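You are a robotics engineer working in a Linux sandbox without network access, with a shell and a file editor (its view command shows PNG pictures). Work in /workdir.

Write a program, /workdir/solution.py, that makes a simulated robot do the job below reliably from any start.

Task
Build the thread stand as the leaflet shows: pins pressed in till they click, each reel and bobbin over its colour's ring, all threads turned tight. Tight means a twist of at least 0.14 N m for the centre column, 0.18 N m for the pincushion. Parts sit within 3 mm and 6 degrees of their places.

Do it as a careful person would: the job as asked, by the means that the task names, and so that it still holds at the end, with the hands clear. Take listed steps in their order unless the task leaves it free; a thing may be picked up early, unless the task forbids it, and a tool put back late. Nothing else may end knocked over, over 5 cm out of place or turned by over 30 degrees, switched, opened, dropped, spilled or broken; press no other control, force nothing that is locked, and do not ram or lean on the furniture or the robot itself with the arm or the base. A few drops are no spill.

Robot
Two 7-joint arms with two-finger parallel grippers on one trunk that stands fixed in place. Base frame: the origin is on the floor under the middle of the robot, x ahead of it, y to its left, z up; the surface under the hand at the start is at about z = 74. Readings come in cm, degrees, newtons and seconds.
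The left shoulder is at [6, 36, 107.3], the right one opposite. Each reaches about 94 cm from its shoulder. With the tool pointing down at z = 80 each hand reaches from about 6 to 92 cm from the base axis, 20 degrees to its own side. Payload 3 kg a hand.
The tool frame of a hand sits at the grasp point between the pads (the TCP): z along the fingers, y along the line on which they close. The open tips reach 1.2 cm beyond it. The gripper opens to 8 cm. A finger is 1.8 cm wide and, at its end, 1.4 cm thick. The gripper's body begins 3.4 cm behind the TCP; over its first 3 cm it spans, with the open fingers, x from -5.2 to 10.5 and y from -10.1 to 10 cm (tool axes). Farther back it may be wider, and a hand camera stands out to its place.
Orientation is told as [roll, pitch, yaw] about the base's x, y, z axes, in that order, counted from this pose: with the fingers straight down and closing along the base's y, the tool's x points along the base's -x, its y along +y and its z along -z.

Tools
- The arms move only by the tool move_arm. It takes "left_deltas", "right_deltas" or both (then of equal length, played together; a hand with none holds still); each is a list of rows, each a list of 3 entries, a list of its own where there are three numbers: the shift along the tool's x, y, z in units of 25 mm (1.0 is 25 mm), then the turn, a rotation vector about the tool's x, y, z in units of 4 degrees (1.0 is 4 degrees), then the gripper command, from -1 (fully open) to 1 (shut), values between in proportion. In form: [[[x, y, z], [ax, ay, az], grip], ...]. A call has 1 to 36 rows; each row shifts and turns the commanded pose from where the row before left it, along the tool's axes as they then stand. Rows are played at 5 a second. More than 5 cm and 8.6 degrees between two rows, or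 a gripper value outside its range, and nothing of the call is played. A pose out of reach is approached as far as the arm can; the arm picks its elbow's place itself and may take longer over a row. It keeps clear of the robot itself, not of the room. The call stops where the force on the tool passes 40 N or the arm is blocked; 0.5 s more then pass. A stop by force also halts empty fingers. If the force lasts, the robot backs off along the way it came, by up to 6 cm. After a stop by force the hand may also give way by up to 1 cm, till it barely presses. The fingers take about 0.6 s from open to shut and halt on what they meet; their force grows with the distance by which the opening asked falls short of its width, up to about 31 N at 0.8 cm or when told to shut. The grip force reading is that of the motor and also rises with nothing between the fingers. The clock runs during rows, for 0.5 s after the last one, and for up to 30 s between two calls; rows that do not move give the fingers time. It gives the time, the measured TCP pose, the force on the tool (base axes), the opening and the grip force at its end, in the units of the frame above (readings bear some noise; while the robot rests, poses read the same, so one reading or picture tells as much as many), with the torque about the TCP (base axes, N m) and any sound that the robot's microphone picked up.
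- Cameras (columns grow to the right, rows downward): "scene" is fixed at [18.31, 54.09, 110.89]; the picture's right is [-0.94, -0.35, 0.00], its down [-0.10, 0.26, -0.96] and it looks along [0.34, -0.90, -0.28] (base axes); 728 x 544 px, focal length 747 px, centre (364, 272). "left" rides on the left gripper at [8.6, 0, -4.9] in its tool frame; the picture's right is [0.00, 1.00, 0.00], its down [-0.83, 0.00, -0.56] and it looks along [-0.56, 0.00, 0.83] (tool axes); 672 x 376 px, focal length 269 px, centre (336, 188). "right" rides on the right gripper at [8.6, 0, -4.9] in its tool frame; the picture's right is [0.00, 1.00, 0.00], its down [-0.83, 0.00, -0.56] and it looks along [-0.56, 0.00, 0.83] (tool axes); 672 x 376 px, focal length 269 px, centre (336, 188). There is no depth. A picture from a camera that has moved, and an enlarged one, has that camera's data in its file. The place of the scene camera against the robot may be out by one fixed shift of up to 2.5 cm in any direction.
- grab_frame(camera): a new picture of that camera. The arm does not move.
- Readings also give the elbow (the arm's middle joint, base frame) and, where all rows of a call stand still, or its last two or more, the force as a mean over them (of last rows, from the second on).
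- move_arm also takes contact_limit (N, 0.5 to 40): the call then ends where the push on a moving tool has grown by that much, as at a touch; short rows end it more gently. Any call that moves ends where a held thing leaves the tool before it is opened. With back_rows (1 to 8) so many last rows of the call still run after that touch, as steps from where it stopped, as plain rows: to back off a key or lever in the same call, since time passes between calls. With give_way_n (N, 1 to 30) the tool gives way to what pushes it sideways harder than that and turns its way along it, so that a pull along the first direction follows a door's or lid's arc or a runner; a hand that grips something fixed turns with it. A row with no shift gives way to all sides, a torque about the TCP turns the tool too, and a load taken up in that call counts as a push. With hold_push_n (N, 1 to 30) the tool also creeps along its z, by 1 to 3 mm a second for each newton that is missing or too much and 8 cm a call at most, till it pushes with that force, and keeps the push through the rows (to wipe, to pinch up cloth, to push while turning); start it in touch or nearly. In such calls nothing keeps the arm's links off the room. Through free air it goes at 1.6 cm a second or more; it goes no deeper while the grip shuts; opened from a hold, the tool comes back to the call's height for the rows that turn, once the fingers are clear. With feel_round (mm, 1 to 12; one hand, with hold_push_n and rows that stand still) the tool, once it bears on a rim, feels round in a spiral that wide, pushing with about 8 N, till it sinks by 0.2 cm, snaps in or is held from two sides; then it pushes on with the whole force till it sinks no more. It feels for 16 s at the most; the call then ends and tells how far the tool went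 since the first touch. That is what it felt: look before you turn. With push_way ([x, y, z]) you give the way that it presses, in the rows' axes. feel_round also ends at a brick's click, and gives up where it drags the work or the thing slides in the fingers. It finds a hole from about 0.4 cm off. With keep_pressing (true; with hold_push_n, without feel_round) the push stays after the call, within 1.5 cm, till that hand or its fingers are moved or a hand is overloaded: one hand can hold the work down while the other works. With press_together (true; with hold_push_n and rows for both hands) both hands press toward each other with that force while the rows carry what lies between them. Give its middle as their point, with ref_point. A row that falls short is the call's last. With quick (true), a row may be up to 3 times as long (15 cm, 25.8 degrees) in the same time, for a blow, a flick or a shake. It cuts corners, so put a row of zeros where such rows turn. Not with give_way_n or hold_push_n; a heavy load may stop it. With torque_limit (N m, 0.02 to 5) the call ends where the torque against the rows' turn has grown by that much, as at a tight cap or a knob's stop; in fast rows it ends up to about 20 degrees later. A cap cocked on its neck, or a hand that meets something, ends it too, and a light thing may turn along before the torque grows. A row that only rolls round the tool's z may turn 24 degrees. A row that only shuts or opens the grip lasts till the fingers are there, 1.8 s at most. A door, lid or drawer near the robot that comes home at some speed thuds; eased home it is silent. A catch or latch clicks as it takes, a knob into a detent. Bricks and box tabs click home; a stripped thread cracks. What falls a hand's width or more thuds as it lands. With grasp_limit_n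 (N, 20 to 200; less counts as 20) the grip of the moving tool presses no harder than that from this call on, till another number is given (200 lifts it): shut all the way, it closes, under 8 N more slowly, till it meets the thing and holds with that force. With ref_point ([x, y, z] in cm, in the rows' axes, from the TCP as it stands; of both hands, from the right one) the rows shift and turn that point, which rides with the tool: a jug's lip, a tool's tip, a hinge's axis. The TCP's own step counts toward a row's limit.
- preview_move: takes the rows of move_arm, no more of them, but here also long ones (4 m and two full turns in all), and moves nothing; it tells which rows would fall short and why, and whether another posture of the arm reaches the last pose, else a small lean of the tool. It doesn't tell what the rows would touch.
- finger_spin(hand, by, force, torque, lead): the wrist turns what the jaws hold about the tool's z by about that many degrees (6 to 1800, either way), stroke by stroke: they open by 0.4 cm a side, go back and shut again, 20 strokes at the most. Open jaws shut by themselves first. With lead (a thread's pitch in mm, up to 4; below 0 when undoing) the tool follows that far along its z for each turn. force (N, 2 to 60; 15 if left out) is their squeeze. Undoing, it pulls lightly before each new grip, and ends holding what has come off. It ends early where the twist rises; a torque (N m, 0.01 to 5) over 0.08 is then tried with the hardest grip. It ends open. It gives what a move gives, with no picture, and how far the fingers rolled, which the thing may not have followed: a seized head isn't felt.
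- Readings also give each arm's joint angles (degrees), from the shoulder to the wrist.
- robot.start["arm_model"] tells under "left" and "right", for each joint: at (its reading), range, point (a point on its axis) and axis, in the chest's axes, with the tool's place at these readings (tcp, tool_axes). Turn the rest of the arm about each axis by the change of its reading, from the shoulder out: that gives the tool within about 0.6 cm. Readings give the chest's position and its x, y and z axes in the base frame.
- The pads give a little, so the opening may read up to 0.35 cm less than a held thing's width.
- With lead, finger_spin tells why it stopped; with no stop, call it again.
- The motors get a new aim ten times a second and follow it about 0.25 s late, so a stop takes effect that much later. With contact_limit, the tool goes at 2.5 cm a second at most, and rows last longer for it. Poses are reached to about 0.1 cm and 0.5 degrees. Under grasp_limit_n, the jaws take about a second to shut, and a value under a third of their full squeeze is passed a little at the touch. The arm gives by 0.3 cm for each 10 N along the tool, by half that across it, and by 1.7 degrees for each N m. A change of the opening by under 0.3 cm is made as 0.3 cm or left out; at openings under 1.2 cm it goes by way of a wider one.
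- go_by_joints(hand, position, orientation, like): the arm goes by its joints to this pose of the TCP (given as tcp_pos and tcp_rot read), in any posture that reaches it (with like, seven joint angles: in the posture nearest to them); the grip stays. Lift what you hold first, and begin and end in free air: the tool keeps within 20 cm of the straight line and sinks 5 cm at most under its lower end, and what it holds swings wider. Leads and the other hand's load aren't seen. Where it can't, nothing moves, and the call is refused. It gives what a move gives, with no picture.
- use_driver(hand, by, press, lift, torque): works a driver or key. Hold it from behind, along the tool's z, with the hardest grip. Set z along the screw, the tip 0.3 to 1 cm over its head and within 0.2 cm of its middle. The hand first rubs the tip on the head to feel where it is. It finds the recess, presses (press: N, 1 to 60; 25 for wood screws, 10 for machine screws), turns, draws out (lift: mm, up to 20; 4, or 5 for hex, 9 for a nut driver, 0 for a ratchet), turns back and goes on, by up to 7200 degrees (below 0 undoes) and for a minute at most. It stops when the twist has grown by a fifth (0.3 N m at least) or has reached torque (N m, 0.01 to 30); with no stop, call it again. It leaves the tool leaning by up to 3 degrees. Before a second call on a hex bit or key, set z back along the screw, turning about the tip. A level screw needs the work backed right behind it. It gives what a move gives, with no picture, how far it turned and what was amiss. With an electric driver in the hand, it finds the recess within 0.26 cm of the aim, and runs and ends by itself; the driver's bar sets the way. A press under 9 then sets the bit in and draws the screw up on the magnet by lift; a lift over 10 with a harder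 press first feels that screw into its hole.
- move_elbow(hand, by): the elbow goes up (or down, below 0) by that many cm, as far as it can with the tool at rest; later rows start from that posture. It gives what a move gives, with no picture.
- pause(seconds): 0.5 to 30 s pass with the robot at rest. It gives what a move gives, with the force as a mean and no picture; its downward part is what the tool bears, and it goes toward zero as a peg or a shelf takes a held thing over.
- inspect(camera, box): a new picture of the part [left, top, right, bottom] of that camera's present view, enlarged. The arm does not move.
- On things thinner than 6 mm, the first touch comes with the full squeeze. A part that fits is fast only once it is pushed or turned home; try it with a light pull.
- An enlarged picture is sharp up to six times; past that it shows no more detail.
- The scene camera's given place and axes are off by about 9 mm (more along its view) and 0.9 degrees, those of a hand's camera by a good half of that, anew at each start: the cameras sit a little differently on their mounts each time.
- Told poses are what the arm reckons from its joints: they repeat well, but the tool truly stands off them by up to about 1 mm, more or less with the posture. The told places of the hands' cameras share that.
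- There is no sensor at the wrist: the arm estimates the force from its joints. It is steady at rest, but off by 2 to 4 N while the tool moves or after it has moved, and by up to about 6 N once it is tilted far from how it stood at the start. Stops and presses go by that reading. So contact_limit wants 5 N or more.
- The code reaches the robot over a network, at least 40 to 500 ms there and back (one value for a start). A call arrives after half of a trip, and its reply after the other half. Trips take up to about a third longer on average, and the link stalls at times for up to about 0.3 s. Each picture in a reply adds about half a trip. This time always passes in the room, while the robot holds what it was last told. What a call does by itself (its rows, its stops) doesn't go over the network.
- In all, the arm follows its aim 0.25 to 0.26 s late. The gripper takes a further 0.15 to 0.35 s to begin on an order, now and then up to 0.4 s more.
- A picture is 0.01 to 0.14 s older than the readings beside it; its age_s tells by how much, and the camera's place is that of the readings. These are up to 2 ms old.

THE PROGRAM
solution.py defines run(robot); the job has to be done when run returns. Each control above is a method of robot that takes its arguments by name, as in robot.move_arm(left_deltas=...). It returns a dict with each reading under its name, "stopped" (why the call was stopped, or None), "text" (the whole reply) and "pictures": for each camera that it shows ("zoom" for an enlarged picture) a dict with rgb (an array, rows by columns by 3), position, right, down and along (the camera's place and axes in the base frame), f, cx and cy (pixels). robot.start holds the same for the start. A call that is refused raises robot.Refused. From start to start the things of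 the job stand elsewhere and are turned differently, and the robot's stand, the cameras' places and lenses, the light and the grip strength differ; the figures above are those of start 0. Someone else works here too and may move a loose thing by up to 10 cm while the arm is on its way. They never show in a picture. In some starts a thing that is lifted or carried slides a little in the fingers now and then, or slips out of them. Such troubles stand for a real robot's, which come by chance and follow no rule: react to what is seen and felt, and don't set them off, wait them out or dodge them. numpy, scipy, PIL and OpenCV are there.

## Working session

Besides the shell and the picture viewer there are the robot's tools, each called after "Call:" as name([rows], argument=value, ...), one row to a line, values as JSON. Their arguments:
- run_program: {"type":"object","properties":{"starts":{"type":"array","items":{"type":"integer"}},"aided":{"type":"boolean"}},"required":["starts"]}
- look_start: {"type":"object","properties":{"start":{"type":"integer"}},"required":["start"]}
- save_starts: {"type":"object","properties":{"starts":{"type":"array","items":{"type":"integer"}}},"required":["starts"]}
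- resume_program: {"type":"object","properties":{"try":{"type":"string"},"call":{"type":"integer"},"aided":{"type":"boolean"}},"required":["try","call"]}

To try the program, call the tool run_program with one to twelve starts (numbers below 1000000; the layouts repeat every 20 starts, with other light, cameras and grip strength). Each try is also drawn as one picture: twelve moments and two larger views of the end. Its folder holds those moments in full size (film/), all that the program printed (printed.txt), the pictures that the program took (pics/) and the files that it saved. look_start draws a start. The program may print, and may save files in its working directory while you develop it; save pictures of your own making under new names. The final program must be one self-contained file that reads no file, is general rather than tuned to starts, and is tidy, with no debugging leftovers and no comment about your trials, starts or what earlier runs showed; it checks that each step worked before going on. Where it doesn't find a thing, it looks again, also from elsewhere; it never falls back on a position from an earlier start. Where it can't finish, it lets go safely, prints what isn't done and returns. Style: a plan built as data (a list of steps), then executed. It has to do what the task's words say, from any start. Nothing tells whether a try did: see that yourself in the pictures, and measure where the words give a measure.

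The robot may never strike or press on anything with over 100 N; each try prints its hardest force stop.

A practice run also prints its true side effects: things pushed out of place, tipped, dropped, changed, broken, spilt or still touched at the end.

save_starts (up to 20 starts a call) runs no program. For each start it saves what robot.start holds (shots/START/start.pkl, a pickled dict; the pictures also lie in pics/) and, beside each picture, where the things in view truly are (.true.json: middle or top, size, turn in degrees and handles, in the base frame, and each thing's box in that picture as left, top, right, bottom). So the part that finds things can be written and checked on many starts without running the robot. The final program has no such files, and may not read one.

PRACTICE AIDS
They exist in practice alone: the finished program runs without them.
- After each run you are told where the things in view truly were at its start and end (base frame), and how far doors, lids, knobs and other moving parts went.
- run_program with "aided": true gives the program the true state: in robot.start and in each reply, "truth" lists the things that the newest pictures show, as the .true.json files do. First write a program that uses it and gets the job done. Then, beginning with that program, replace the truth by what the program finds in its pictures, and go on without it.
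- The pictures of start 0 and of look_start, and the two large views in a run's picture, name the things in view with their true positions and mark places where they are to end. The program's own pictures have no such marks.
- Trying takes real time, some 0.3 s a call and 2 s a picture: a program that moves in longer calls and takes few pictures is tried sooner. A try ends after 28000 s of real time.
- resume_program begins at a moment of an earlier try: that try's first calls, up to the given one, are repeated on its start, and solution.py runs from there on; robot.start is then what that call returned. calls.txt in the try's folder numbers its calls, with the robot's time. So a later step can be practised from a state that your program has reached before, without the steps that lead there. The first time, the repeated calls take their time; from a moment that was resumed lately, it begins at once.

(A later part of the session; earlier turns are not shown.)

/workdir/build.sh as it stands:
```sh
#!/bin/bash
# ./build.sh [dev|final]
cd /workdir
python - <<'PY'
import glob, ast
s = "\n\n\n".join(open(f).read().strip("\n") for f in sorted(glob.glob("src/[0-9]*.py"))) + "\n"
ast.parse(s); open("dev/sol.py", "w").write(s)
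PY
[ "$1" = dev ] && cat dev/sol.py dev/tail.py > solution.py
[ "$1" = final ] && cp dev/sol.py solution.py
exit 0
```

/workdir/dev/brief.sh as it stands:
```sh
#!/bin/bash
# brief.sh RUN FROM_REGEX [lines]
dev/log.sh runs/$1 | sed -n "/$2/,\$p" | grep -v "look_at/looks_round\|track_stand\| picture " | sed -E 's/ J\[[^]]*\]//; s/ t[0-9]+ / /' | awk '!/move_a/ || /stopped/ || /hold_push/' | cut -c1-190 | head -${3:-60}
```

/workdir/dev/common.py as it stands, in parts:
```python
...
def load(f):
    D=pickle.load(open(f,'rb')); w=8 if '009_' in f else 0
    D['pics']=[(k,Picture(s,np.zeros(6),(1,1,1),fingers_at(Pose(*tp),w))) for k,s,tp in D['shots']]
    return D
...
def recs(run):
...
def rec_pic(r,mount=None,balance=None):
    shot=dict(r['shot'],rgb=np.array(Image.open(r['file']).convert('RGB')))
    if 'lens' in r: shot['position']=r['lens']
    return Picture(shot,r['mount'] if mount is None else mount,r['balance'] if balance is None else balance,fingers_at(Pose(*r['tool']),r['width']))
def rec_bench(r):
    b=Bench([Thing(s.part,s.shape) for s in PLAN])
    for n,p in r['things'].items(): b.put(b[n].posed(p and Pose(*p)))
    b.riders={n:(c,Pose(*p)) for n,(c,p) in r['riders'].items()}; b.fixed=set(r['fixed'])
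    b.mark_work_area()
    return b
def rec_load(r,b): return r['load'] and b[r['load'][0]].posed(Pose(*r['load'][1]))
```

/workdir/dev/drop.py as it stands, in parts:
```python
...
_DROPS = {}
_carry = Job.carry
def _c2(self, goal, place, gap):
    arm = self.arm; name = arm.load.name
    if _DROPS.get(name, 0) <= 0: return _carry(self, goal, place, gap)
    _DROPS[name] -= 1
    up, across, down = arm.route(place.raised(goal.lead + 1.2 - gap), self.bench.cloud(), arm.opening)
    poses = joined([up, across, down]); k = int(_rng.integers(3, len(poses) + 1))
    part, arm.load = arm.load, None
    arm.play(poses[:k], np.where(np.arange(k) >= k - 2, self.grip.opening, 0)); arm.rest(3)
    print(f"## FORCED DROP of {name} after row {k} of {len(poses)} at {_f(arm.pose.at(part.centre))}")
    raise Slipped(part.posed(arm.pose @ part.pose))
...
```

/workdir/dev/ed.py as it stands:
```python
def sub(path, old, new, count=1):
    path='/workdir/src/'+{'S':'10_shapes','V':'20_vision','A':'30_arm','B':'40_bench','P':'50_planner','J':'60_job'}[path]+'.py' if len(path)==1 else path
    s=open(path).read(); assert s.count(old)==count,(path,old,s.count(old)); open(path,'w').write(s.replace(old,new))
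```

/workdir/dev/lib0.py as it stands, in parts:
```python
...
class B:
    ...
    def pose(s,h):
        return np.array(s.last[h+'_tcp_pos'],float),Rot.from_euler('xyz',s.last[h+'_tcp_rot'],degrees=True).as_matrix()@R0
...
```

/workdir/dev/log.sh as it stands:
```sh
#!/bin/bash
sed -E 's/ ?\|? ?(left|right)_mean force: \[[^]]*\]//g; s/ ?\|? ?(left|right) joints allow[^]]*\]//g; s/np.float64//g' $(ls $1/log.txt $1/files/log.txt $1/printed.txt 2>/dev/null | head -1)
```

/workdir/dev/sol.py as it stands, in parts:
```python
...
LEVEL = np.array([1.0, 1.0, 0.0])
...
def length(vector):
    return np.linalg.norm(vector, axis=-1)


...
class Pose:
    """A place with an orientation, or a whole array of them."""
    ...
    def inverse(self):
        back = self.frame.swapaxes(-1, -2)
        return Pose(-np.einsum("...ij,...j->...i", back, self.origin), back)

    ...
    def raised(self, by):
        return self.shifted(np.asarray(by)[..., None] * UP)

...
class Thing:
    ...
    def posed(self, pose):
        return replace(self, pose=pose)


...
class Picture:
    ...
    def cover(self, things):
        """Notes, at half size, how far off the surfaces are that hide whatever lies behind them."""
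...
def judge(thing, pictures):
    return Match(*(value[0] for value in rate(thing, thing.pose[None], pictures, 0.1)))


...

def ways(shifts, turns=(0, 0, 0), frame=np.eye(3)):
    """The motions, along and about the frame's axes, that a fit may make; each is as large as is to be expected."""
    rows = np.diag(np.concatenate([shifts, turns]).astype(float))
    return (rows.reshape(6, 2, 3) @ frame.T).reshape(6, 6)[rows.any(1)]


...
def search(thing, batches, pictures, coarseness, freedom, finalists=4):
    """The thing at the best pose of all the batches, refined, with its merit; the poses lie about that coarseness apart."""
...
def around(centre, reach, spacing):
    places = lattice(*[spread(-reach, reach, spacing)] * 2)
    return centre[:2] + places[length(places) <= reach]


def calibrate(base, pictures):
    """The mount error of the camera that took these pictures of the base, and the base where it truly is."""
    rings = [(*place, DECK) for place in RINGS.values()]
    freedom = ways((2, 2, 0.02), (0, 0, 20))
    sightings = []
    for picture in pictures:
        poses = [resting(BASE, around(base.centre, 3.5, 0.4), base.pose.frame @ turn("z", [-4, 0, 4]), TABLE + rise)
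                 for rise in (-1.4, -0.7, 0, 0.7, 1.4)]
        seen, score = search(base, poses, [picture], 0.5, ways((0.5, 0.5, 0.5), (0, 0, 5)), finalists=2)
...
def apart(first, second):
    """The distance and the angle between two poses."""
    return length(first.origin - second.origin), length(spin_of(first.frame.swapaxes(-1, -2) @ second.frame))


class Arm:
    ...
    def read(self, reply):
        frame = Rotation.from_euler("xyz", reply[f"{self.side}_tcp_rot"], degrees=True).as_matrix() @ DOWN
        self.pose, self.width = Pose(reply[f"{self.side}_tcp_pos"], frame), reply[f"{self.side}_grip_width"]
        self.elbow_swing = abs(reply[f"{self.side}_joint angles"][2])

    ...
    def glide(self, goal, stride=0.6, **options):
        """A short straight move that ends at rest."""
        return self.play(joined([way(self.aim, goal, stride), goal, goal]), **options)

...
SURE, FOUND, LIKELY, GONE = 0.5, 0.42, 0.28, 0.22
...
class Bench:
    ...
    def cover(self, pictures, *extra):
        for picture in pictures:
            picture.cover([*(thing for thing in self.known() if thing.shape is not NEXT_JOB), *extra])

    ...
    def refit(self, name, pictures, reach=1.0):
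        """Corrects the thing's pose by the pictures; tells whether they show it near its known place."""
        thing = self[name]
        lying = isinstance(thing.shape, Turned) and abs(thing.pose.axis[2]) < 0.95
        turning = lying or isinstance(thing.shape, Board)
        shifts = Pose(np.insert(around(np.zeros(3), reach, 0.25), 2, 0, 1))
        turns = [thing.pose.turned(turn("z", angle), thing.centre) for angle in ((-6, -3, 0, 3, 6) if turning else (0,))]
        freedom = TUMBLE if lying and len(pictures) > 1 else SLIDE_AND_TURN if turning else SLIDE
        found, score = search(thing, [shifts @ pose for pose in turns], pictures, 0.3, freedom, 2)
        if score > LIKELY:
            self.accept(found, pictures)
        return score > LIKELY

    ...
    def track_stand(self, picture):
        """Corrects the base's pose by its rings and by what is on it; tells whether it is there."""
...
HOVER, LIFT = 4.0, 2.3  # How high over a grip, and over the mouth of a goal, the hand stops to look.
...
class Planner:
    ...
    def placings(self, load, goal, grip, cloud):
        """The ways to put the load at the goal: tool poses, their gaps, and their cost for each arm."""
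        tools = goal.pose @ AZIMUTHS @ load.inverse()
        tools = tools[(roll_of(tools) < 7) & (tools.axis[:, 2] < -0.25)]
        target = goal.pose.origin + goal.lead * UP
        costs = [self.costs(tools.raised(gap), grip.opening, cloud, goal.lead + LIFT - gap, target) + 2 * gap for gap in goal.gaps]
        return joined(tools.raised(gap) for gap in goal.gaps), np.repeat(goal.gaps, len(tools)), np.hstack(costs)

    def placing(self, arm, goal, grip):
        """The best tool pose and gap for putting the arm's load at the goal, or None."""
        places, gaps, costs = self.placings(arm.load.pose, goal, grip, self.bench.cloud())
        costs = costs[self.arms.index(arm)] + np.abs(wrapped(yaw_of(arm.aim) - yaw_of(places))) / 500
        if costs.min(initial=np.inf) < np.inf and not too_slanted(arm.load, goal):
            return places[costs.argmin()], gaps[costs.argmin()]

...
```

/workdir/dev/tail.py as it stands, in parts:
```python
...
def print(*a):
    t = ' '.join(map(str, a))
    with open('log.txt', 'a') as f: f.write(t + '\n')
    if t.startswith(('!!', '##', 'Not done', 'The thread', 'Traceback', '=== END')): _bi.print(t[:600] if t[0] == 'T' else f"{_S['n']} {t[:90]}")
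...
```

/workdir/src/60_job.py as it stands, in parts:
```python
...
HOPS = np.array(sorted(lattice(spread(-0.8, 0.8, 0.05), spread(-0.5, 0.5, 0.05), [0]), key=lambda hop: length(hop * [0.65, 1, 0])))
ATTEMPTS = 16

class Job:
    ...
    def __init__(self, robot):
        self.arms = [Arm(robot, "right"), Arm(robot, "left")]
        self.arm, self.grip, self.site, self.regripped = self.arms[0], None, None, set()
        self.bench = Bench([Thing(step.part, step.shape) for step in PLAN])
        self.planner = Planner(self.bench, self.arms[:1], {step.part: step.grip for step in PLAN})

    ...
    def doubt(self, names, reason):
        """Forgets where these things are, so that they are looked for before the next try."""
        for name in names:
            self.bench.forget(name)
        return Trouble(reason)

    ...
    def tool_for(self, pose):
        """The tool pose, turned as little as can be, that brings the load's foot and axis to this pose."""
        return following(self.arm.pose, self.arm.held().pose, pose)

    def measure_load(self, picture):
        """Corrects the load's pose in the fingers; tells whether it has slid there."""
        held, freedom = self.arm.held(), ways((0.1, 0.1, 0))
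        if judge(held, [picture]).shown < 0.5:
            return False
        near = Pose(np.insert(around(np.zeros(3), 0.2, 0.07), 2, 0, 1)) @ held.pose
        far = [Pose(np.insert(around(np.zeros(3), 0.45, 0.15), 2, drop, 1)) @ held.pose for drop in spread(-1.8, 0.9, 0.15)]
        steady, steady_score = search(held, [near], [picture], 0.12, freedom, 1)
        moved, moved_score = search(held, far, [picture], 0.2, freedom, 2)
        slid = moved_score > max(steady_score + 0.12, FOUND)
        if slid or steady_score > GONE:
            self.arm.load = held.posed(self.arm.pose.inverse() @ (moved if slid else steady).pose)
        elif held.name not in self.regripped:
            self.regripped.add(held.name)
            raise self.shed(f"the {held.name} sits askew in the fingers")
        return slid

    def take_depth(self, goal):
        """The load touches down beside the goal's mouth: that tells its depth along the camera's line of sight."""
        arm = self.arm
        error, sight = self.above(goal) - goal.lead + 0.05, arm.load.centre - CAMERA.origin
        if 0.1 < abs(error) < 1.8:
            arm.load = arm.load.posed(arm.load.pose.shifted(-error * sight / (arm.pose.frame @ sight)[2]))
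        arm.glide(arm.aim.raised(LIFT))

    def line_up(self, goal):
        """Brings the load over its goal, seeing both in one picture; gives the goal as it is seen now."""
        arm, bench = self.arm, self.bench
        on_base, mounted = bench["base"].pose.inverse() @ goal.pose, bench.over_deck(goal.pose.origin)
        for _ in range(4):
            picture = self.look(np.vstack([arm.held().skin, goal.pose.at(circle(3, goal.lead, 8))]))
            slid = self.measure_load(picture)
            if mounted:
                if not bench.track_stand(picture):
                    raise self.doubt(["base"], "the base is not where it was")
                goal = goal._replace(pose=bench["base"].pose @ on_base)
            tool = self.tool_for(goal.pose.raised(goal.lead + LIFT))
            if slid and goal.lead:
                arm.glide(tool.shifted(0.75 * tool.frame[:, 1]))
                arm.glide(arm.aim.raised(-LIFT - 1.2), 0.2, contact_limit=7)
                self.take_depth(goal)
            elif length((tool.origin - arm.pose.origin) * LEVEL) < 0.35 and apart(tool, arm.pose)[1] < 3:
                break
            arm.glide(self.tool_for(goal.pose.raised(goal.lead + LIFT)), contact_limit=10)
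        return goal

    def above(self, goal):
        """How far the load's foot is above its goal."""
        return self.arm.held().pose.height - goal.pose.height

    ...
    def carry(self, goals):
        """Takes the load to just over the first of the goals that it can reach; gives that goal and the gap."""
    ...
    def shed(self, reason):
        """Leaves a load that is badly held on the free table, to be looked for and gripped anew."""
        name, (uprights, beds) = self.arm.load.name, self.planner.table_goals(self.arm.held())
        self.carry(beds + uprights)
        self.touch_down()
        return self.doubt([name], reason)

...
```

```bash
cd /workdir/dev; cat > e3.py <<'E'
from ed import sub
import re
s=open('/workdir/src/60_job.py').read()
a=s.index('    def measure_load('); b=s.index('    def take_depth(')
s=s[:a]+'''    def measure_load(self, picture):
        """Corrects the load's pose in the fingers; one that has slid or swung far there is to be gripped anew."""
        held = self.arm.held()
        if judge(held, [picture]).shown > 0.5:
            seen, score = search(held, [shifts(0.6, 0.1) @ held.pose], [picture], 0.12, ways((0.1, 0.1, 0)), 2)
            shifted = score < LIKELY or length(seen.centre - held.centre) > 0.22 + 0.12 * held.shape.radius
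            if shifted and self.regrips.count(held.name) < 3:
                raise self.shed(f"the {held.name} has shifted in the fingers")
            if score > GONE:
                self.arm.load = held.posed(self.arm.pose.inverse() @ seen.pose)

'''+s[b:]
a=s.index('            slid = self.measure_load(picture)'); b=s.index('    def above(')
s=s[:a]+'''            self.measure_load(picture)
            if mounted:
                if not bench.track_stand(picture):
                    raise self.doubt(["base"], "the base is not where it was")
                goal = goal._replace(pose=bench["base"].pose @ on_base)
            tool = self.tool_for(goal.pose.raised(goal.lead + LIFT))
            if length((tool.origin - arm.pose.origin) * LEVEL) < 0.35 and apart(tool, arm.pose)[1] < 3:
                break
            arm.glide(tool, contact_limit=10)
        return goal

'''+s[b:]
open('/workdir/src/60_job.py','w').write(s)
sub('J','self.regripped = self.arms[0], None, None, set()','self.regrips = self.arms[0], None, None, []')
sub('J','''        self.carry(beds + uprights)
''','''        self.regrips.append(name)
        self.carry(beds + uprights)
''')
sub('J','ATTEMPTS = 16','ATTEMPTS = 24')
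sub('V','''def calibrate(base, pictures):''','''def shifts(reach, spacing):
    """Level shifts of up to that reach, as poses."""
    return Pose(np.insert(around(np.zeros(3), reach, spacing), 2, 0, 1))


def calibrate(base, pictures):''')
sub('B','''        shifts = Pose(np.insert(around(np.zeros(3), reach, 0.25), 2, 0, 1))
''','')
sub('B','[shifts @ pose for pose in turns]','[shifts(reach, 0.25) @ pose for pose in turns]')
sub('V','''def ways(shifts, turns=(0, 0, 0), frame=np.eye(3)):
    """The motions, along and about the frame's axes, that a fit may make; each is as large as is to be expected."""
    rows = np.diag(np.concatenate([shifts, turns]).astype(float))
    return (rows.reshape(6, 2, 3) @ frame.T).reshape(6, 6)[rows.any(1)]
''','''def ways(along, about=(0, 0, 0)):
    """The motions, along and about the room's axes, that a fit may make; each is as large as is to be expected."""
    rows = np.diag(np.concatenate([along, about]).astype(float))
    return rows[rows.any(1)]
''')
E
python e3.py; cd ..; ./build.sh; grep -n "ways(" src/*.py | cut -c1-170; cat > dev/t62.py <<'E'
from common import *
from multiprocessing import Pool
np.set_printoptions(precision=2,suppress=True)
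def one(run):
    out=[]
    try: R=recs(run)
    except Exception as e: return out
    for n,r in R.items():
        if not r['tag'].startswith('line_up') or not r['file'] or not r['load'] or 'lens' not in r: continue
        p=rec_pic(r); b=rec_bench(r); load=rec_load(r,b); tool=Pose(*r['tool']); held=load.posed(tool@load.pose); b.cover([p],held)
        sh=judge(held,[p]).shown
        seen,score=search(held,[shifts(0.6,0.1)@held.pose],[p],0.12,ways((0.1,0.1,0)),2)
        out.append((run,n,held.name,sh,score,length(seen.centre-held.centre),0.22+0.12*held.shape.radius,load.pose.axis))
    return out
runs=[os.path.basename(d) for d in sorted(glob.glob('/workdir/runs/0[23]*')) if os.path.exists(d+'/recs.pkl')]
with Pool(3) as P: rows=sum(P.map(one,runs),[])
import collections; by=collections.defaultdict(list)
for r in rows: by['pin' if 'pin for' in r[2] else r[2].split()[-1]].append(r)
for k,v in by.items():
    u=[r for r in v if r[3]>0.5]
    print(k,len(v),len(u),'score',np.percentile([r[4] for r in u],[0,5,50]),'shift',np.percentile([r[5] for r in u],[50,90,100]))
    for r in v:
        if r[4]<0.35 or r[5]>0.75*r[6]: print('    ',r[0],r[1],np.array(r[3:7]),r[7],'FLAG' if r[3]>0.5 and (r[4]<LIKELY or r[5]>r[6]) else '')
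E
cd dev; time python t62.py
```

```text
src/20_vision.py:167:def ways(along, about=(0, 0, 0)):
src/20_vision.py:257:    freedom = ways((2, 2, 0.02), (0, 0, 20))
src/20_vision.py:262:        seen, score = search(base, poses, [picture], 0.5, ways((0.5, 0.5, 0.5), (0, 0, 5)), finalists=2)
src/40_bench.py:3:SLIDE, SLIDE_AND_TURN, TUMBLE = ways((0.5, 0.5, 0)), ways((0.5, 0.5, 0), (0, 0, 5)), ways((0.5, 0.5, 0.3), (5, 5, 5))
src/40_bench.py:154:            places, freedom = around(centre, reach, coarseness), ways((1, 1, 0.02 if shape is RACK else 0.5), (0, 0, 5))
src/40_bench.py:159:            yield perches, 0.3, ways((0.1, 0.1, 0.4), (2, 2, 0))
src/40_bench.py:218:        self.put(fit(base, [picture], ways((0.15, 0.15, 0), (0, 0, 0.3)), (0.4, 0.2, 0.1, 0.05), [self[name] for name in riders]))
src/60_job.py:239:            seen, score = search(held, [shifts(0.6, 0.1) @ held.pose], [picture], 0.12, ways((0.1, 0.1, 0)), 2)
src/60_job.py:358:        seen = fit(part, pictures, ways((0.05, 0.05, 0.3)), (0.3, 0.15, 0.06))
column 52 36 score [0.5  0.6  0.76] shift [0.04 0.1  0.18]
     024_start54 93 [0.44 0.56 0.41 0.41] [-0.71 -0.   -0.71] 
reel 71 71 score [0.41 0.74 0.86] shift [0.04 0.11 0.53]
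     023_start50 161 [0.89 0.48 0.5  0.41] [-0. -0. -1.] FLAG
     025_start59 191 [0.78 0.6  0.53 0.41] [-0.71 -0.   -0.71] FLAG
pin 122 104 score [0.   0.2  0.64] shift [0.03 0.31 0.72]
     024_start54 249 [0.63 0.35 0.27 0.32] [-0.71 -0.   -0.7 ] 
     024_start55 144 [0.39 0.33 0.39 0.32] [ 0.91  0.01 -0.42] 
     024_start55 150 [0.33 0.28 0.29 0.32] [ 0.91  0.01 -0.42] 
     024_start55 165 [0.33 0.28 0.08 0.32] [ 0.91  0.01 -0.42] 
     024_start55 188 [0.33 0.24 0.29 0.32] [ 0.91  0.01 -0.42] 
     024_start55 193 [0.33 0.22 0.1  0.32] [ 0.91  0.01 -0.42] 
     024_start55 213 [0.33 0.24 0.29 0.32] [ 0.91  0.01 -0.42] 
     024_start55 218 [0.35 0.27 0.14 0.32] [ 0.91  0.01 -0.42] 
     024_start55 223 [0.35 0.23 0.15 0.32] [ 0.91  0.01 -0.42] 
     024_start55 228 [0.35 0.28 0.11 0.32] [ 0.91  0.01 -0.42] 
     024_start55 258 [0.35 0.24 0.27 0.32] [ 0.91  0.01 -0.42] 
     024_start55 263 [0.35 0.26 0.15 0.32] [ 0.91  0.01 -0.42] 
     024_start55 268 [0.35 0.25 0.22 0.32] [ 0.91  0.01 -0.42] 
     024_start55 273 [0.37 0.28 0.12 0.32] [ 0.91  0.01 -0.42] 
     024_start55 282 [0.37 0.31 0.14 0.32] [ 0.91  0.01 -0.42] 
     024_start55 302 [0.43 0.27 0.04 0.32] [ 0.91  0.01 -0.42] 
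     024_start55 331 [0.45 0.29 0.06 0.32] [ 0.91  0.01 -0.42] 
     024_start55 335 [0.49 0.3  0.07 0.32] [ 0.91  0.01 -0.42] 
     024_start55 359 [0.47 0.37 0.24 0.32] [ 0.91  0.01 -0.42] 
     024_start55 388 [0.52 0.34 0.14 0.32] [ 0.91  0.01 -0.42] 
     031_start79 132 [0.81 0.22 0.59 0.32] [ 0.01 -0.   -1.  ] FLAG
     031_start79 137 [0.67 0.24 0.64 0.32] [ 0.01 -0.   -1.  ] FLAG
     031_start79 144 [0.69 0.   0.   0.32] [ 0.01 -0.   -1.  ] FLAG
     031_start79 167 [0.69 0.   0.   0.32] [ 0.01 -0.   -1.  ] FLAG
     031_start79 169 [0.66 0.   0.   0.32] [ 0.01 -0.   -1.  ] FLAG
     033_start79 2 [0.82 0.18 0.33 0.32] [ 0.01 -0.   -1.  ] FLAG
     033_start79 7 [0.67 0.3  0.07 0.32] [ 0.01 -0.   -1.  ] 
     033_start79 14 [0.64 0.1  0.46 0.32] [ 0.01 -0.   -1.  ] FLAG
     033_start79 46 [0.77 0.56 0.72 0.32] [-0.82 -0.   -0.57] FLAG
     033_start79 48 [0.77 0.57 0.33 0.32] [-0.82 -0.   -0.57] FLAG
     033_start79 56 [1.   0.25 0.48 0.32] [-0.82 -0.   -0.57] FLAG
     033_start79 58 [1.   0.29 0.64 0.32] [-0.82 -0.   -0.57] FLAG
     033_start79 60 [1.   0.31 0.57 0.32] [-0.82 -0.   -0.57] FLAG
     033_start79 88 [1.   0.22 0.68 0.32] [-0.82 -0.   -0.57] FLAG
     033_start79 90 [1.   0.19 0.4  0.32] [-0.82 -0.   -0.57] FLAG
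bobbin 76 76 score [0.73 0.84 0.91] shift [0.04 0.1  0.17]
thimble 21 16 score [0.57 0.59 0.68] shift [0.03 0.11 0.13]
dish 23 23 score [0.44 0.45 0.65] shift [0.18 0.4  0.42]
pincushion 17 17 score [0.72 0.75 0.79] shift [0.02 0.07 0.12]
real	1m0.976s
user	1m56.819s
sys	0m0.792s
```

```bash
cd /workdir; dev/log.sh runs/023_start50 | sed -E 's/ J\[[^]]*\]//; s/ t[0-9]+ / /' | awk '$1>=152 && $1<=178 {p=1} $1+0>178 {p=0} p' | cut -c1-150 | head -50; echo; dev/log.sh runs/025_start59 | sed -E 's/ J\[[^]]*\]//; s/ t[0-9]+ / /' | grep -A22 "^ *186 " | cut -c1-150
```

```text
  152 r move_a3  [52.43 -27.65 80.49] [0.7 0.1 99.7] F[-0 1 -2] w4.38 
  153 r move_a6  [52.36 -27.65 84.02] [0.7 0.1 99.7] F[-0 -1 -3] w4.38 
  154 picture leave/rest
   track_stand True [56.02 -21.46 74.02] -89.9 [0.36 0.26] [0.27 0.25] [0.00 0.00] [0.57 0.52] [0.18 0.25] [0.00 0.00] [0.00 0.00] [0.00 0.00] 
=== blue reel call 154 wall 475
   next_move blue reel right cost 2.5 yaw 160 tilt -0 roll 0 direct 
  155 r move_a29  [54.82 6.27 81.93] [0.0 -0.1 159.9] F[-1 0 -1] w4.38 
  156 picture pick/new
   refit blue reel True [54.79 6.29 74.00] ax[0.00 -0.00 1.00] [0.87 0.92 0.99] 
  157 r move_a3  [54.83 6.26 81.85] [0.0 -0.1 159.9] F[-2 0 -1] w4.38 
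  158 r move_a9 {'contact_limit': 10} [54.78 6.29 77.90] [0.0 -0.1 159.9] F[-1 0 -1] w4.38 
  159 r move_a3  [54.78 6.29 77.90] [0.0 -0.1 159.9] F[-1 0 -1] w3.04 
   pick blue reel held [0.02 0.00 3.90] ax[-0.00 -0.00 -1.00] (8s)
  160 r move_a26  [59.54 -27.71 88.05] [0.0 -0.1 159.9] F[1 0 -1] w3.01 
  161 picture line_up/engage
   measure_load SLID [-0.22 0.01 4.42] ax[-0.00 -0.00 -1.00] [0.86 1.00 0.89] 
   track_stand True [56.07 -21.47 74.02] -90.0 [0.66 0.48] [0.47 0.46] [0.00 0.00] [0.75 0.76] [0.00 0.00] [0.32 0.31] [0.63 0.93] [0.00 0.00] 
  162 r move_a5  [59.55 -28.49 89.61] [0.0 -0.1 159.9] F[1 2 -3] w3.01 
  163 r move_a20 {'contact_limit': 7} [59.62 -28.52 87.08] [0.0 -0.1 159.9] F[0 0 -1] w3.01 stopped in row 16 (right hand): the force on the tool chan
  164 r move_a5  [59.60 -28.54 88.23] [0.0 -0.1 159.9] F[1 1 -3] w3.01 
  165 r move_a4  [59.70 -27.69 88.24] [0.0 -0.1 159.9] F[0 0 -2] w3.01 
  166 picture line_up/engage
   measure_load [-0.04 -0.01 4.31] ax[-0.00 -0.00 -1.00] [0.86 1.00 0.91] 
   track_stand True [56.09 -21.46 74.02] -89.9 [0.64 0.47] [0.51 0.49] [0.00 0.00] [0.74 0.74] [0.00 0.00] [0.36 0.36] [0.64 0.89] [0.00 0.00] 
  167 r move_a5  [59.69 -27.65 87.50] [0.0 -0.1 159.9] F[-0 1 -1] w3.01 
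  168 r move_a5  [59.71 -27.68 87.47] [0.0 -0.1 159.9] F[-1 2 -1] w3.01 
  169 r move_a35 {'contact_limit': 7} [59.69 -27.68 80.92] [0.0 -0.1 159.9] F[0 -0 -1] w3.01 
   lower True above 0.09 lead 6.30 gap 0.10 foot [0.05 0.02] load [-0.04 -0.01 4.31] (6s)
  170 r move_a3  [59.69 -27.68 80.92] [0.0 -0.1 159.9] F[0 -0 -1] w4.41 
  171 r move_a6  [59.72 -27.69 84.33] [0.0 -0.1 159.9] F[0 0 -3] w4.41 
  172 picture leave/rest
   track_stand True [56.06 -21.44 74.02] -90.0 [0.25 0.18] [0.30 0.28] [0.00 0.00] [0.16 0.27] [0.00 0.00] [0.00 0.00] [0.00 0.00] [0.00 0.00] 
=== yellow reel call 172 wall 515
   next_move yellow reel right cost 2.8 yaw 10 tilt 0 roll 0 direct 
  173 r move_a36  [42.44 -19.34 81.71] [-0.3 0.3 10.0] F[1 1 -2] w4.41 
  174 picture pick/new
   refit yellow reel True [42.44 -19.47 74.00] ax[0.00 -0.00 1.00] [0.87 0.88 1.00] 
  175 r move_a3  [42.44 -19.34 81.71] [-0.3 0.3 10.0] F[1 1 -2] w4.41 
  176 r move_a9 {'contact_limit': 10} [42.44 -19.40 77.69] [-0.3 0.3 10.0] F[2 1 -0] w4.41 
  177 r move_a3  [42.44 -19.40 77.69] [-0.3 0.3 10.0] F[2 1 -0] w3.11 
   pick yellow reel held [-0.00 0.00 3.69] ax[0.01 -0.01 -1.00] (9s)
  178 r move_a20  [59.63 -15.15 87.48] [-0.4 0.4 19.5] F[-0 0 -2] w3.11 

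  186 picture pick/new
   refit yellow reel True [36.97 -6.06 75.58] ax[-0.99 0.17 0.00] [0.74 0.98 1.00] 
  187 r move_a3  [33.78 -5.54 80.21] [-0.1 45.1 169.9] F[4 -0 -1] w4.37 
  188 r move_a9 {'contact_limit': 10} [33.78 -5.52 76.36] [0.0 45.1 170.5] F[3 -0 -1] w4.37 
  189 r move_a3  [33.79 -5.52 76.36] [0.0 45.1 170.5] F[3 -0 -0] w3.07 
   pick yellow reel held [1.72 0.00 2.83] ax[-0.71 -0.00 -0.71] (5s)
  190 r move_a21  [50.31 -15.39 87.23] [-0.2 -45.1 170.3] F[-1 1 -2] w3.07 
  191 picture line_up/engage
   measure_load [1.72 0.05 2.84] ax[-0.71 -0.00 -0.71] [0.57 1.00 0.81] 
   track_stand True [46.11 -21.41 73.99] -89.7 [0.54 0.62] 
  192 r move_a5  [50.44 -15.29 86.44] [-0.2 -45.1 170.3] F[-0 0 -1] w3.07 
  193 r move_a36 {'contact_limit': 7} [50.44 -15.27 79.77] [-0.2 -45.1 170.3] F[-0 0 -1] w3.07 
   lower True above 0.06 lead 6.30 gap 0.10 foot [0.03 -0.01] load [1.72 0.05 2.84] (4s)
  194 r move_a3  [50.44 -15.27 79.78] [-0.2 -45.1 170.3] F[-0 0 -1] w4.37 
  195 r move_a6  [50.40 -15.28 83.18] [-0.2 -45.1 170.3] F[1 1 -2] w4.37 
  196 picture leave/rest
   track_stand True [46.08 -21.46 73.99] -89.6 [0.33 0.26] 
=== red reel call 196 wall 538
   next_move red reel right cost 5.4 yaw -50 tilt 22 roll 0 direct 
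  197 r move_a36  [35.60 -40.15 81.79] [-0.2 22.0 -50.0] F[0 -1 -0] w4.37 
  198 r move_a3  [35.61 -40.16 81.79] [-0.2 22.0 -50.0] F[0 -1 -0] w4.37 
  199 picture pick/new
   refit red reel True [35.69 -40.22 74.00] ax[0.00 0.00 1.00] [0.92 1.00 1.00] 
```

```bash
cd /workdir/dev; python - <<'E'
s=open('drop.py').read()
s=s.replace('''def _c2(self, goal, place, gap):
    arm = self.arm; name = arm.load.name
    if _DROPS.get(name, 0) <= 0: return _carry(self, goal, place, gap)
''','''def _c2(self, goals):
    arm = self.arm; name = arm.load.name
    if _DROPS.get(name, 0) <= 0: return _carry(self, goals)
    for goal in goals:
        if placing := self.planner.placing(arm, goal, self.grip): break
    place, gap = placing
''').replace('goal.lead + 1.2 - gap','goal.lead + LIFT - gap')
open('drop.py','w').write(s)
E
cat t56.py; grep -n "1\.2" t47.py; python mkresume.py 031_start79 132 "to_do=to_do[:1]"
```

```text
# whole job planned offline on every layout, with routes
from common import *
from t47 import R, tilt
np.set_printoptions(precision=0,suppress=True,linewidth=220)
def first_bench(run):
    RR=recs(run); n=[k for k in sorted(RR) if RR[k]['tag'].startswith('pick')][0]; return rec_bench(RR[n])
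def simulate(b):
    job=Job(R); job.bench=b; pl=job.planner=Planner(b,job.arms,job.planner.grips); out=[]
    for a in job.arms: a.aim=a.pose=a.home
    def go(a,goal,opening,tag):
        for o in job.arms:
            if o is not a and apart(o.aim,o.home)[0]>5: go(o,o.home,o.opening,'home')
        try: legs=joined(a.route(goal,b.cloud(),opening)); e=a.ease(legs,b.cloud()).min(); 
        except Trouble as t: out.append(f'!!NOROUTE {tag} {a.side[0]} {a.aim.origin}->{goal.origin}'); e=0
        if e<-2: out.append(f'({tag} e{e:.0f})')
        a.aim=a.pose=goal; a.opening=opening
    def do(t,label):
        a=t.arm; go(a,t.pick.raised(HOVER),t.grip.opening,label+' pick'); a.aim=a.pose=t.pick; a.opening=1.0
        a.load=t.part.posed(t.pick.inverse()@t.part.pose); b.forget(t.part.name)
        place,gap=pl.placing(a,t.goal,t.grip); go(a,place.raised(t.goal.lead+1.2-gap),1.0,label+' place')
        a.load=None; a.opening=t.grip.opening; a.aim=a.pose=place.raised(3.5); b.put(t.part.posed(t.goal.pose))
        e=a.ease(t.pick,b.cloud())
        if a.side=='left' or t.cost>5.5 or label[0]=='*' or e<3: out.append(f'{label}:{a.side[0]} c{t.cost:.1f} t{tilt(t.pick):.0f} e{e:.0f}/{a.ease(place,b.cloud()):.0f} {t.part.centre[:2]}')
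    for step in PLAN:
        part,later=b[step.part],Planner(b.copy(),pl.arms,pl.grips)
        if part not in b.loose(): continue
        for e in PLAN[:PLAN.index(step)]: later.bench.mount(e.part,'base',Pose((*e.place,e.height)))
        now,lat=(least_cost(p.picks(part,step.grip)) for p in (pl,later))
        if lat>max(now+1,3) and (t:=pl.relay(part,step.grip,later.onward(step.grip,job.seat(step)))): do(t,'*out '+step.part)
    for step in PLAN:
        for k in range(6):
            goal=job.seat(step); t=pl.next_move(b[step.part],goal)
            if not t or isinstance(t,Shove): out.append(f'!!FAIL {step.part} {b[step.part].centre}'); break
            do(t,('' if t.goal is goal or step.shape is COLUMN else '*relay ')+t.part.name)
            if t.goal is goal: break
        b.mount(step.part,'base',Pose((*step.place,step.height)))
    return out
if __name__=='__main__':
    runs={}
    for d in sorted(glob.glob('/workdir/runs/02[0-5]_*/recs.pkl')): name=d.split('/')[-2]; runs[int(name.split('start')[1])%20]=name
    for lay in sorted(runs)[int(sys.argv[1])::2]:
        t0=time.time(); print(lay,' | '.join(simulate(first_bench(runs[lay]))),f'({time.time()-t0:.0f}s)',flush=True)
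```

Call:
resume_program(try="runs/031_start79", call=131, aided=true)

```text
start 79: the program ran to its end; ended at 702 s after 59 calls; force stops 0; side effects: none; picture: runs/034_start79/film.png
truly, at the start (base frame, cm): stand base middle [46.0, -21.5, 75.8], turned -90.0 degrees; red reel middle [35.6, -40.2, 76.1], turned -103.0 degrees; red bobbin middle [31.8, -15.3, 74.6], turned -158.0 degrees; yellow reel middle [38.0, -6.3, 76.1], turned -68.0 degrees; yellow bobbin middle [32.3, -21.9, 74.6], turned -143.0 degrees; blue reel middle [44.0, -1.1, 76.1], turned 119.0 degrees; blue bobbin middle [32.8, -45.4, 74.6], turned 31.0 degrees; green reel middle [57.8, 2.7, 76.1], turned 129.0 degrees; green bobbin middle [40.3, -34.2, 74.6], turned -5.0 degrees; thimble middle [57.7, -32.4, 75.1], turned -148.0 degrees; button dish middle [51.6, -44.3, 74.9], turned -142.0 degrees; reel pin middle [49.5, 8.5, 78.4], turned 90.0 degrees; reel pin middle [49.5, 3.5, 78.4], turned 90.0 degrees; reel pin middle [49.5, -1.5, 78.4], turned 90.0 degrees; reel pin middle [49.5, -6.5, 78.4], turned 90.0 degrees; centre column middle [61.7, -13.3, 75.6], turned 48.0 degrees
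truly, at the end (base frame, cm): stand base middle [46.0, -21.5, 75.8], turned -90.0 degrees; red reel middle [35.6, -40.2, 76.1], turned -103.0 degrees; red bobbin middle [31.8, -15.3, 74.6], turned -158.0 degrees; yellow reel middle [38.0, -6.3, 76.1], turned -68.0 degrees; yellow bobbin middle [32.3, -21.9, 74.6], turned -143.0 degrees; blue reel middle [44.0, -1.1, 76.1], turned 119.0 degrees; blue bobbin middle [32.8, -45.4, 74.6], turned 31.0 degrees; green reel middle [57.8, 2.7, 76.1], turned 129.0 degrees; green bobbin middle [40.3, -34.2, 74.6], turned -5.0 degrees; thimble middle [57.7, -32.4, 75.1], turned -148.0 degrees; button dish middle [51.6, -44.3, 74.9], turned -142.0 degrees; reel pin middle [42.4, -15.2, 79.0], turned -46.0 degrees; reel pin middle [49.6, -15.3, 79.0], turned 89.0 degrees; reel pin middle [49.6, -27.7, 79.0], turned 91.0 degrees; reel pin middle [42.4, -27.7, 79.0], turned 88.0 degrees; centre column middle [46.0, -21.5, 81.3], turned -96.0 degrees
5 !! the pin for the red ring has shifted in the fingers
The thread stand is built.
59 === END calls 59 wall 166
```

```bash
cd /workdir/dev; sed -i 's/t.goal.lead+1.2-gap/t.goal.lead+LIFT-gap/' t56.py; (python t56.py 0 > /tmp/t56_0.txt 2>&1 &) ; (python t56.py 1 > /tmp/t56_1.txt 2>&1 &); python mkresume.py 031_start79 199 "to_do=to_do[:1]"
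```

```text
(no output)
```

Call:
resume_program(try="runs/031_start79", call=198, aided=true)

```text
start 79: the program ran to its end; ended at 811 s after 45 calls; force stops 0; side effects: none; picture: runs/035_start79/film.png
truly, at the start (base frame, cm): stand base middle [46.0, -21.5, 75.8], turned -90.0 degrees; red reel middle [35.6, -40.2, 76.1], turned -103.0 degrees; red bobbin middle [31.8, -15.3, 74.6], turned -158.0 degrees; yellow reel middle [38.0, -6.3, 76.1], turned -68.0 degrees; yellow bobbin middle [32.3, -21.9, 74.6], turned -143.0 degrees; blue reel middle [44.0, -1.1, 76.1], turned 119.0 degrees; blue bobbin middle [32.8, -45.4, 74.6], turned 31.0 degrees; green reel middle [57.8, 2.7, 76.1], turned 129.0 degrees; green bobbin middle [40.3, -34.2, 74.6], turned -5.0 degrees; thimble middle [57.7, -32.4, 75.1], turned -148.0 degrees; button dish middle [51.6, -44.3, 74.9], turned -142.0 degrees; reel pin middle [49.5, 8.5, 78.4], turned 90.0 degrees; reel pin middle [49.5, 3.5, 78.4], turned 90.0 degrees; reel pin middle [49.5, -1.5, 78.4], turned 90.0 degrees; reel pin middle [49.5, -6.5, 78.4], turned 90.0 degrees; centre column middle [61.7, -13.3, 75.6], turned 48.0 degrees
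truly, at the end (base frame, cm): stand base middle [46.0, -21.5, 75.8], turned -90.0 degrees; red reel middle [35.6, -40.2, 76.1], turned -103.0 degrees; red bobbin middle [31.8, -15.3, 74.6], turned -158.0 degrees; yellow reel middle [38.0, -6.3, 76.1], turned -68.0 degrees; yellow bobbin middle [32.3, -21.9, 74.6], turned -143.0 degrees; blue reel middle [44.0, -1.1, 76.1], turned 119.0 degrees; blue bobbin middle [32.8, -45.4, 74.6], turned 31.0 degrees; green reel middle [57.8, 2.7, 76.1], turned 129.0 degrees; green bobbin middle [40.3, -34.2, 74.6], turned -5.0 degrees; thimble middle [57.7, -32.4, 75.1], turned -148.0 degrees; button dish middle [51.6, -44.3, 74.9], turned -142.0 degrees; reel pin middle [42.4, -15.3, 79.0], turned 112.0 degrees; reel pin middle [49.6, -15.3, 79.0], turned 89.0 degrees; reel pin middle [49.6, -27.7, 79.0], turned 91.0 degrees; reel pin middle [42.4, -27.7, 79.0], turned 88.0 degrees; centre column middle [46.0, -21.5, 81.3], turned -96.0 degrees
The thread stand is built.
45 === END calls 45 wall 226
```

```bash
cd /workdir; dev/brief.sh 035_start79 '=== pin' 40; sleep 200; cat /tmp/t56_0.txt /tmp/t56_1.txt | cut -c1-330
```

```text
=== pin for the red ring call 0 wall 110
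   next_move PINCH pin for the red ring left cost 15.0 yaw 171 tilt 30 roll 5 RELAY [59.33 -14.70 74.89] ax[-0.17 0.98 -0.10] (21s)
   refit pin for the red ring True [43.10 -11.95 77.09] ax[-0.18 -0.98 -0.10] [0.56 0.82 1.00] 
   pick pin for the red ring held [-0.02 -1.00 1.62] ax[0.00 1.00 0.01] (10s)
=== pin for the red ring call 10 wall 154
   next_move pin for the red ring left cost 14.9 yaw 100 tilt 40 roll 0 RELAY [42.40 -15.29 75.22] ax[0.00 0.00 1.00] (5s)
   refit pin for the red ring True [58.66 -15.07 74.89] ax[-0.10 0.99 -0.10] [0.59 1.00 1.00] 
   pick pin for the red ring held [4.03 0.00 4.52] ax[-0.82 0.01 -0.58] (10s)
   19 l move_e {'by': 30} [41.16 -14.80 84.44] [0.2 -54.8 -20.9] F[1 -0 3] w0.43 left hand out of reach, approached as far as the arm can: row 1
   measure_load [4.18 0.00 4.30] ax[-0.82 0.01 -0.58] [0.57 1.00 0.72] 
   25 l move_a9 {'contact_limit': 7} [41.29 -14.84 82.14] [0.2 -54.8 -20.9] F[1 0 4] w0.43 stopped in row 5 (left hand): touch
   lower False above 1.02 lead 1.00 gap 0.00 foot [-0.02 0.03] load [4.18 0.00 4.30] 
   measure_load [4.11 0.01 4.40] ax[-0.82 0.01 -0.58] [0.58 1.00 0.72] 
   29 l move_a10 {'contact_limit': 7} [41.17 -14.96 81.59] [1.0 -54.7 -21.4] F[-0 1 2] w0.43 stopped in row 10 (left hand): touch
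   lower True above 0.47 lead 1.00 gap 0.00 foot [0.01 -0.08] load [4.11 0.01 4.40] 
=== pin for the red ring call 30 wall 201
   33 l move_e {'by': 30} [43.97 59.35 119.88] [0.1 0.1 0.0] F[-2 2 1] w1.84 left hand out of reach, approached as far as the arm can: row 1
   34 l go_by_ {'position': [46.87070787416531, 61.13487475037502, 107.3], 'orientation': [0, 0, 31.60497709069686], 'like': [31.604977090696853, -11.519244867990569, -0.0, 131.2982223264913
   refit pin for the red ring True [42.41 -15.33 75.69] ax[0.00 -0.00 1.00] [0.73 1.00 1.00] 
   pick pin for the red ring held [-0.01 -0.00 6.59] ax[0.00 0.00 -1.00] (17s)
   42 r move_a8 {'hold_push_n': 20} [42.53 -15.28 81.79] [0.0 0.1 79.9] F[-5 -1 22] w0.50 heard: snap
The thread stand is built.
=== END calls 45 wall 226
0 *out blue bobbin:r c6.3 t22 e5/42 [ 34. -33.] | centre column:r c6.4 t-12 e7/5 [ 36. -40.] | *relay thimble:r c2.1 t0 e18/10 [ 43. -57.] | thimble:l c12.3 t45 e36/29 [ 36. -13.] | *relay pincushion:r c4.1 t-22 e10/22 [ 32. -52.] (77s)
2 thimble:l c13.9 t32 e20/22 [ 63. -18.] (48s)
4 thimble:l c12.5 t45 e17/20 [ 51. -33.] (74s)
6 yellow bobbin:r c5.7 t32 e4/45 [82.  6.] | thimble:l c12.4 t45 e29/18 [ 50. -19.] (53s)
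8 *relay thimble:r c1.6 t0 e29/28 [ 51. -55.] | thimble:l c12.3 t45 e31/24 [ 52. -23.] (55s)
10 *relay thimble:r c2.0 t0 e45/16 [ 70. -24.] | thimble:l c12.3 t45 e42/23 [ 42. -15.] (51s)
12 thimble:r c6.4 t45 e39/46 [ 57. -52.] (43s)
14 thimble:r c7.9 t45 e39/8 [ 54. -19.] (55s)
1 red reel:r c5.5 t32 e10/36 [83.  2.] | thimble:r c6.6 t45 e47/37 [ 59. -54.] (48s)
3 thimble:r c6.5 t45 e28/35 [ 71. -45.] (46s)
5 *out blue bobbin:r c3.0 t0 e46/47 [ 68. -20.] | centre column:l c9.6 t45 e21/36 [ 42. -20.] | thimble:r c7.7 t-22 e18/23 [ 43. -42.] (66s)
7 thimble:r c8.0 t32 e27/16 [ 42. -36.] (56s)
9 centre column:r c8.7 t-25 e2/22 [ 64. -16.] | (thimble place e-4) | thimble:r c11.4 t32 e30/0 [ 47. -35.] | (button dish pick e-3) (45s)
11 centre column:r c4.6 t-25 e3/22 [ 48. -23.] | (thimble place e-4) | thimble:r c8.4 t45 e18/6 [ 43. -43.] (45s)
13 *relay thimble:r c1.7 t0 e38/20 [ 58. -53.] | thimble:l c12.3 t45 e32/26 [ 49. -25.] (51s)
15 thimble:r c6.5 t45 e45/51 [ 63. -41.] (45s)
17 centre column:l c11.6 t-25 e4/42 [ 48. -39.] | thimble:l c12.3 t45 e30/25 [ 41. -28.] (43s)
```

```bash
cd /workdir; tail -n 2 /tmp/t56_0.txt /tmp/t56_1.txt | cut -c1-330; grep -n "===\|picture" runs/031_start79/log.txt | sed -n 20,62p | cut -c1-80 | tr '\n' ';'
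```

```text
==> /tmp/t56_0.txt <==
12 thimble:r c6.4 t45 e39/46 [ 57. -52.] (43s)
14 thimble:r c7.9 t45 e39/8 [ 54. -19.] (55s)

==> /tmp/t56_1.txt <==
15 thimble:r c6.5 t45 e45/51 [ 63. -41.] (45s)
17 centre column:l c11.6 t-25 e4/42 [ 48. -39.] | thimble:l c12.3 t45 e30/25 [ 41. -28.] (43s)
90:=== centre column call 60 wall 319;93:   62 picture pick/new;100:   67 picture line_up/engage;111:=== pin for the green ring call 74 wall 403;114:   76 picture pick/new;121:   81 picture line_up/engage;132:=== pin for the blue ring call 88 wall 430;138:   93 picture pick/new;146:   99 picture line_up/engage;156:=== pin for the yellow ring call 105 wall 456;162:  110 picture pick/new;170:  116 picture line_up/engage;179:=== pin for the red ring call 121 wall 480;185:  126 picture pick/new;193:  132 picture line_up/engage;200:  137 picture line_up/engage;210:  144 picture line_up/engage;241:  167 picture line_up/engage;245:  169 picture line_up/engage;265:=== pin for the red ring call 182 wall 575;267:  184 picture pick/new;270:=== pin for the red ring call 184 wall 578;274:  188 picture look_at/looks_round;276:  190 picture look_at/looks_round;278:  192 picture look_at/looks_round;281:  194 picture look_at/looks_round;283:  196 picture look_at/looks_round;288:  199 picture pick/new;291:=== pin for the red ring call 199 wall 638;294:  201 picture pick/new;297:=== pin for the red ring call 201 wall 662;300:  203 picture pick/new;303:=== pin for the red ring call 203 wall 686;306:  205 picture pick/new;309:=== pin for the red ring call 205 wall 708;312:  207 picture pick/new;315:=== pin for the red ring call 207 wall 735;318:  209 picture pick/new;321:=== pin for the red ring call 209 wall 764;324:  211 picture pick/new;327:=== pin for the red ring call 211 wall 790;330:  213 picture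 pick/new;333:=== pin for the red ring call 213 wall 814;
```

```bash
cd /workdir/dev; python mkresume.py 031_start79 93 "to_do=to_do[:1]; [b.put(b[n].posed(b[n].pose.turned(turn('z',a),b[n].centre).shifted(np.array(d)))) for n,a,d in (('base',12,(5,-4,0)),('rack',8,(3,2,0)))]"; grep -n "93 picture" -B6 ../runs/031_start79/log.txt | cut -c1-120; python - <<'E'
import pickle
R=pickle.load(open('/workdir/runs/031_start79/recs.pkl','rb')); r=[x for x in R if x['n']==93][0]; print(r['riders'].keys(), [v[0] for v in r['riders'].values()])
E
```

```text
132-=== pin for the blue ring call 88 wall 430
133-   next_move pin for the blue ring right cost 2.1 yaw 80 tilt 0 roll 0 direct 
134-   89 t397 r move_a26  [49.39 -1.46 84.47] [-0.1 0.1 80.1] F[-1 -2 1] w1.76 J[22 23 16 126 -12 32 -33] 
135-   90 t399 r move_a10  [49.34 -1.47 100.04] [-0.1 0.1 80.0] F[-2 -2 -1] w1.76 J[19 6 20 122 -3 52 -39] 
136-   91 t401 r go_by_ {'position': [43.53913463355076, -6.119122282591839, 107.3], 'orientation': [0, 0, 38.5307784541
137-   92 t405 r move_a15  [49.46 -1.42 85.24] [0.3 -0.1 80.0] F[-1 -2 0] w1.76 J[35 21 4 126 -2 33 -40] 
138:   93 picture pick/new
dict_keys(['stud', 'peg', 'pin for the blue ring', 'pin for the yellow ring', 'pin for the red ring', 'centre column', 'pin for the green ring']) ['base', 'base', 'rack', 'rack', 'rack', 'base', 'base']
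```

Call:
resume_program(try="runs/031_start79", call=88, aided=true)

```text
start 79: the program ran to its end; ended at 537 s after 59 calls; force stops 1, the hardest at 40 N; side effects: none; picture: runs/036_start79/film.png
truly, at the start (base frame, cm): stand base middle [46.0, -21.5, 75.8], turned -90.0 degrees; red reel middle [35.6, -40.2, 76.1], turned -103.0 degrees; red bobbin middle [31.8, -15.3, 74.6], turned -158.0 degrees; yellow reel middle [38.0, -6.3, 76.1], turned -68.0 degrees; yellow bobbin middle [32.3, -21.9, 74.6], turned -143.0 degrees; blue reel middle [44.0, -1.1, 76.1], turned 119.0 degrees; blue bobbin middle [32.8, -45.4, 74.6], turned 31.0 degrees; green reel middle [57.8, 2.7, 76.1], turned 129.0 degrees; green bobbin middle [40.3, -34.2, 74.6], turned -5.0 degrees; thimble middle [57.7, -32.4, 75.1], turned -148.0 degrees; button dish middle [51.6, -44.3, 74.9], turned -142.0 degrees; reel pin middle [49.5, 8.5, 78.4], turned 90.0 degrees; reel pin middle [49.5, 3.5, 78.4], turned 90.0 degrees; reel pin middle [49.5, -1.5, 78.4], turned 90.0 degrees; reel pin middle [49.5, -6.5, 78.4], turned 90.0 degrees; centre column middle [61.7, -13.3, 75.6], turned 48.0 degrees
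truly, at the end (base frame, cm): stand base middle [46.0, -21.4, 75.8], turned -90.0 degrees; red reel middle [35.6, -40.2, 76.1], turned -103.0 degrees; red bobbin middle [31.8, -15.3, 74.6], turned -158.0 degrees; yellow reel middle [38.0, -6.3, 76.1], turned -68.0 degrees; yellow bobbin middle [32.3, -21.9, 74.6], turned -143.0 degrees; blue reel middle [44.0, -1.1, 76.1], turned 119.0 degrees; blue bobbin middle [32.8, -45.4, 74.6], turned 31.0 degrees; green reel middle [57.8, 2.7, 76.1], turned 129.0 degrees; green bobbin middle [40.3, -34.2, 74.6], turned -5.0 degrees; thimble middle [57.7, -32.4, 75.1], turned -148.0 degrees; button dish middle [51.6, -44.3, 74.9], turned -142.0 degrees; reel pin middle [49.5, 8.5, 78.4], turned 90.0 degrees; reel pin middle [49.5, 3.5, 78.4], turned 90.0 degrees; reel pin middle [49.7, -27.7, 79.0], turned -34.0 degrees; reel pin middle [42.4, -27.6, 79.0], turned 88.0 degrees; centre column middle [46.0, -21.4, 81.3], turned -96.0 degrees
2 !! the right arm was stopped: stopped in row 8 (right hand): the force on the tool passed 
4 !! not in the expected place: pin for the blue ring, rack
36 !! the base is not where it was
The thread stand is built.
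59 === END calls 59 wall 223
```

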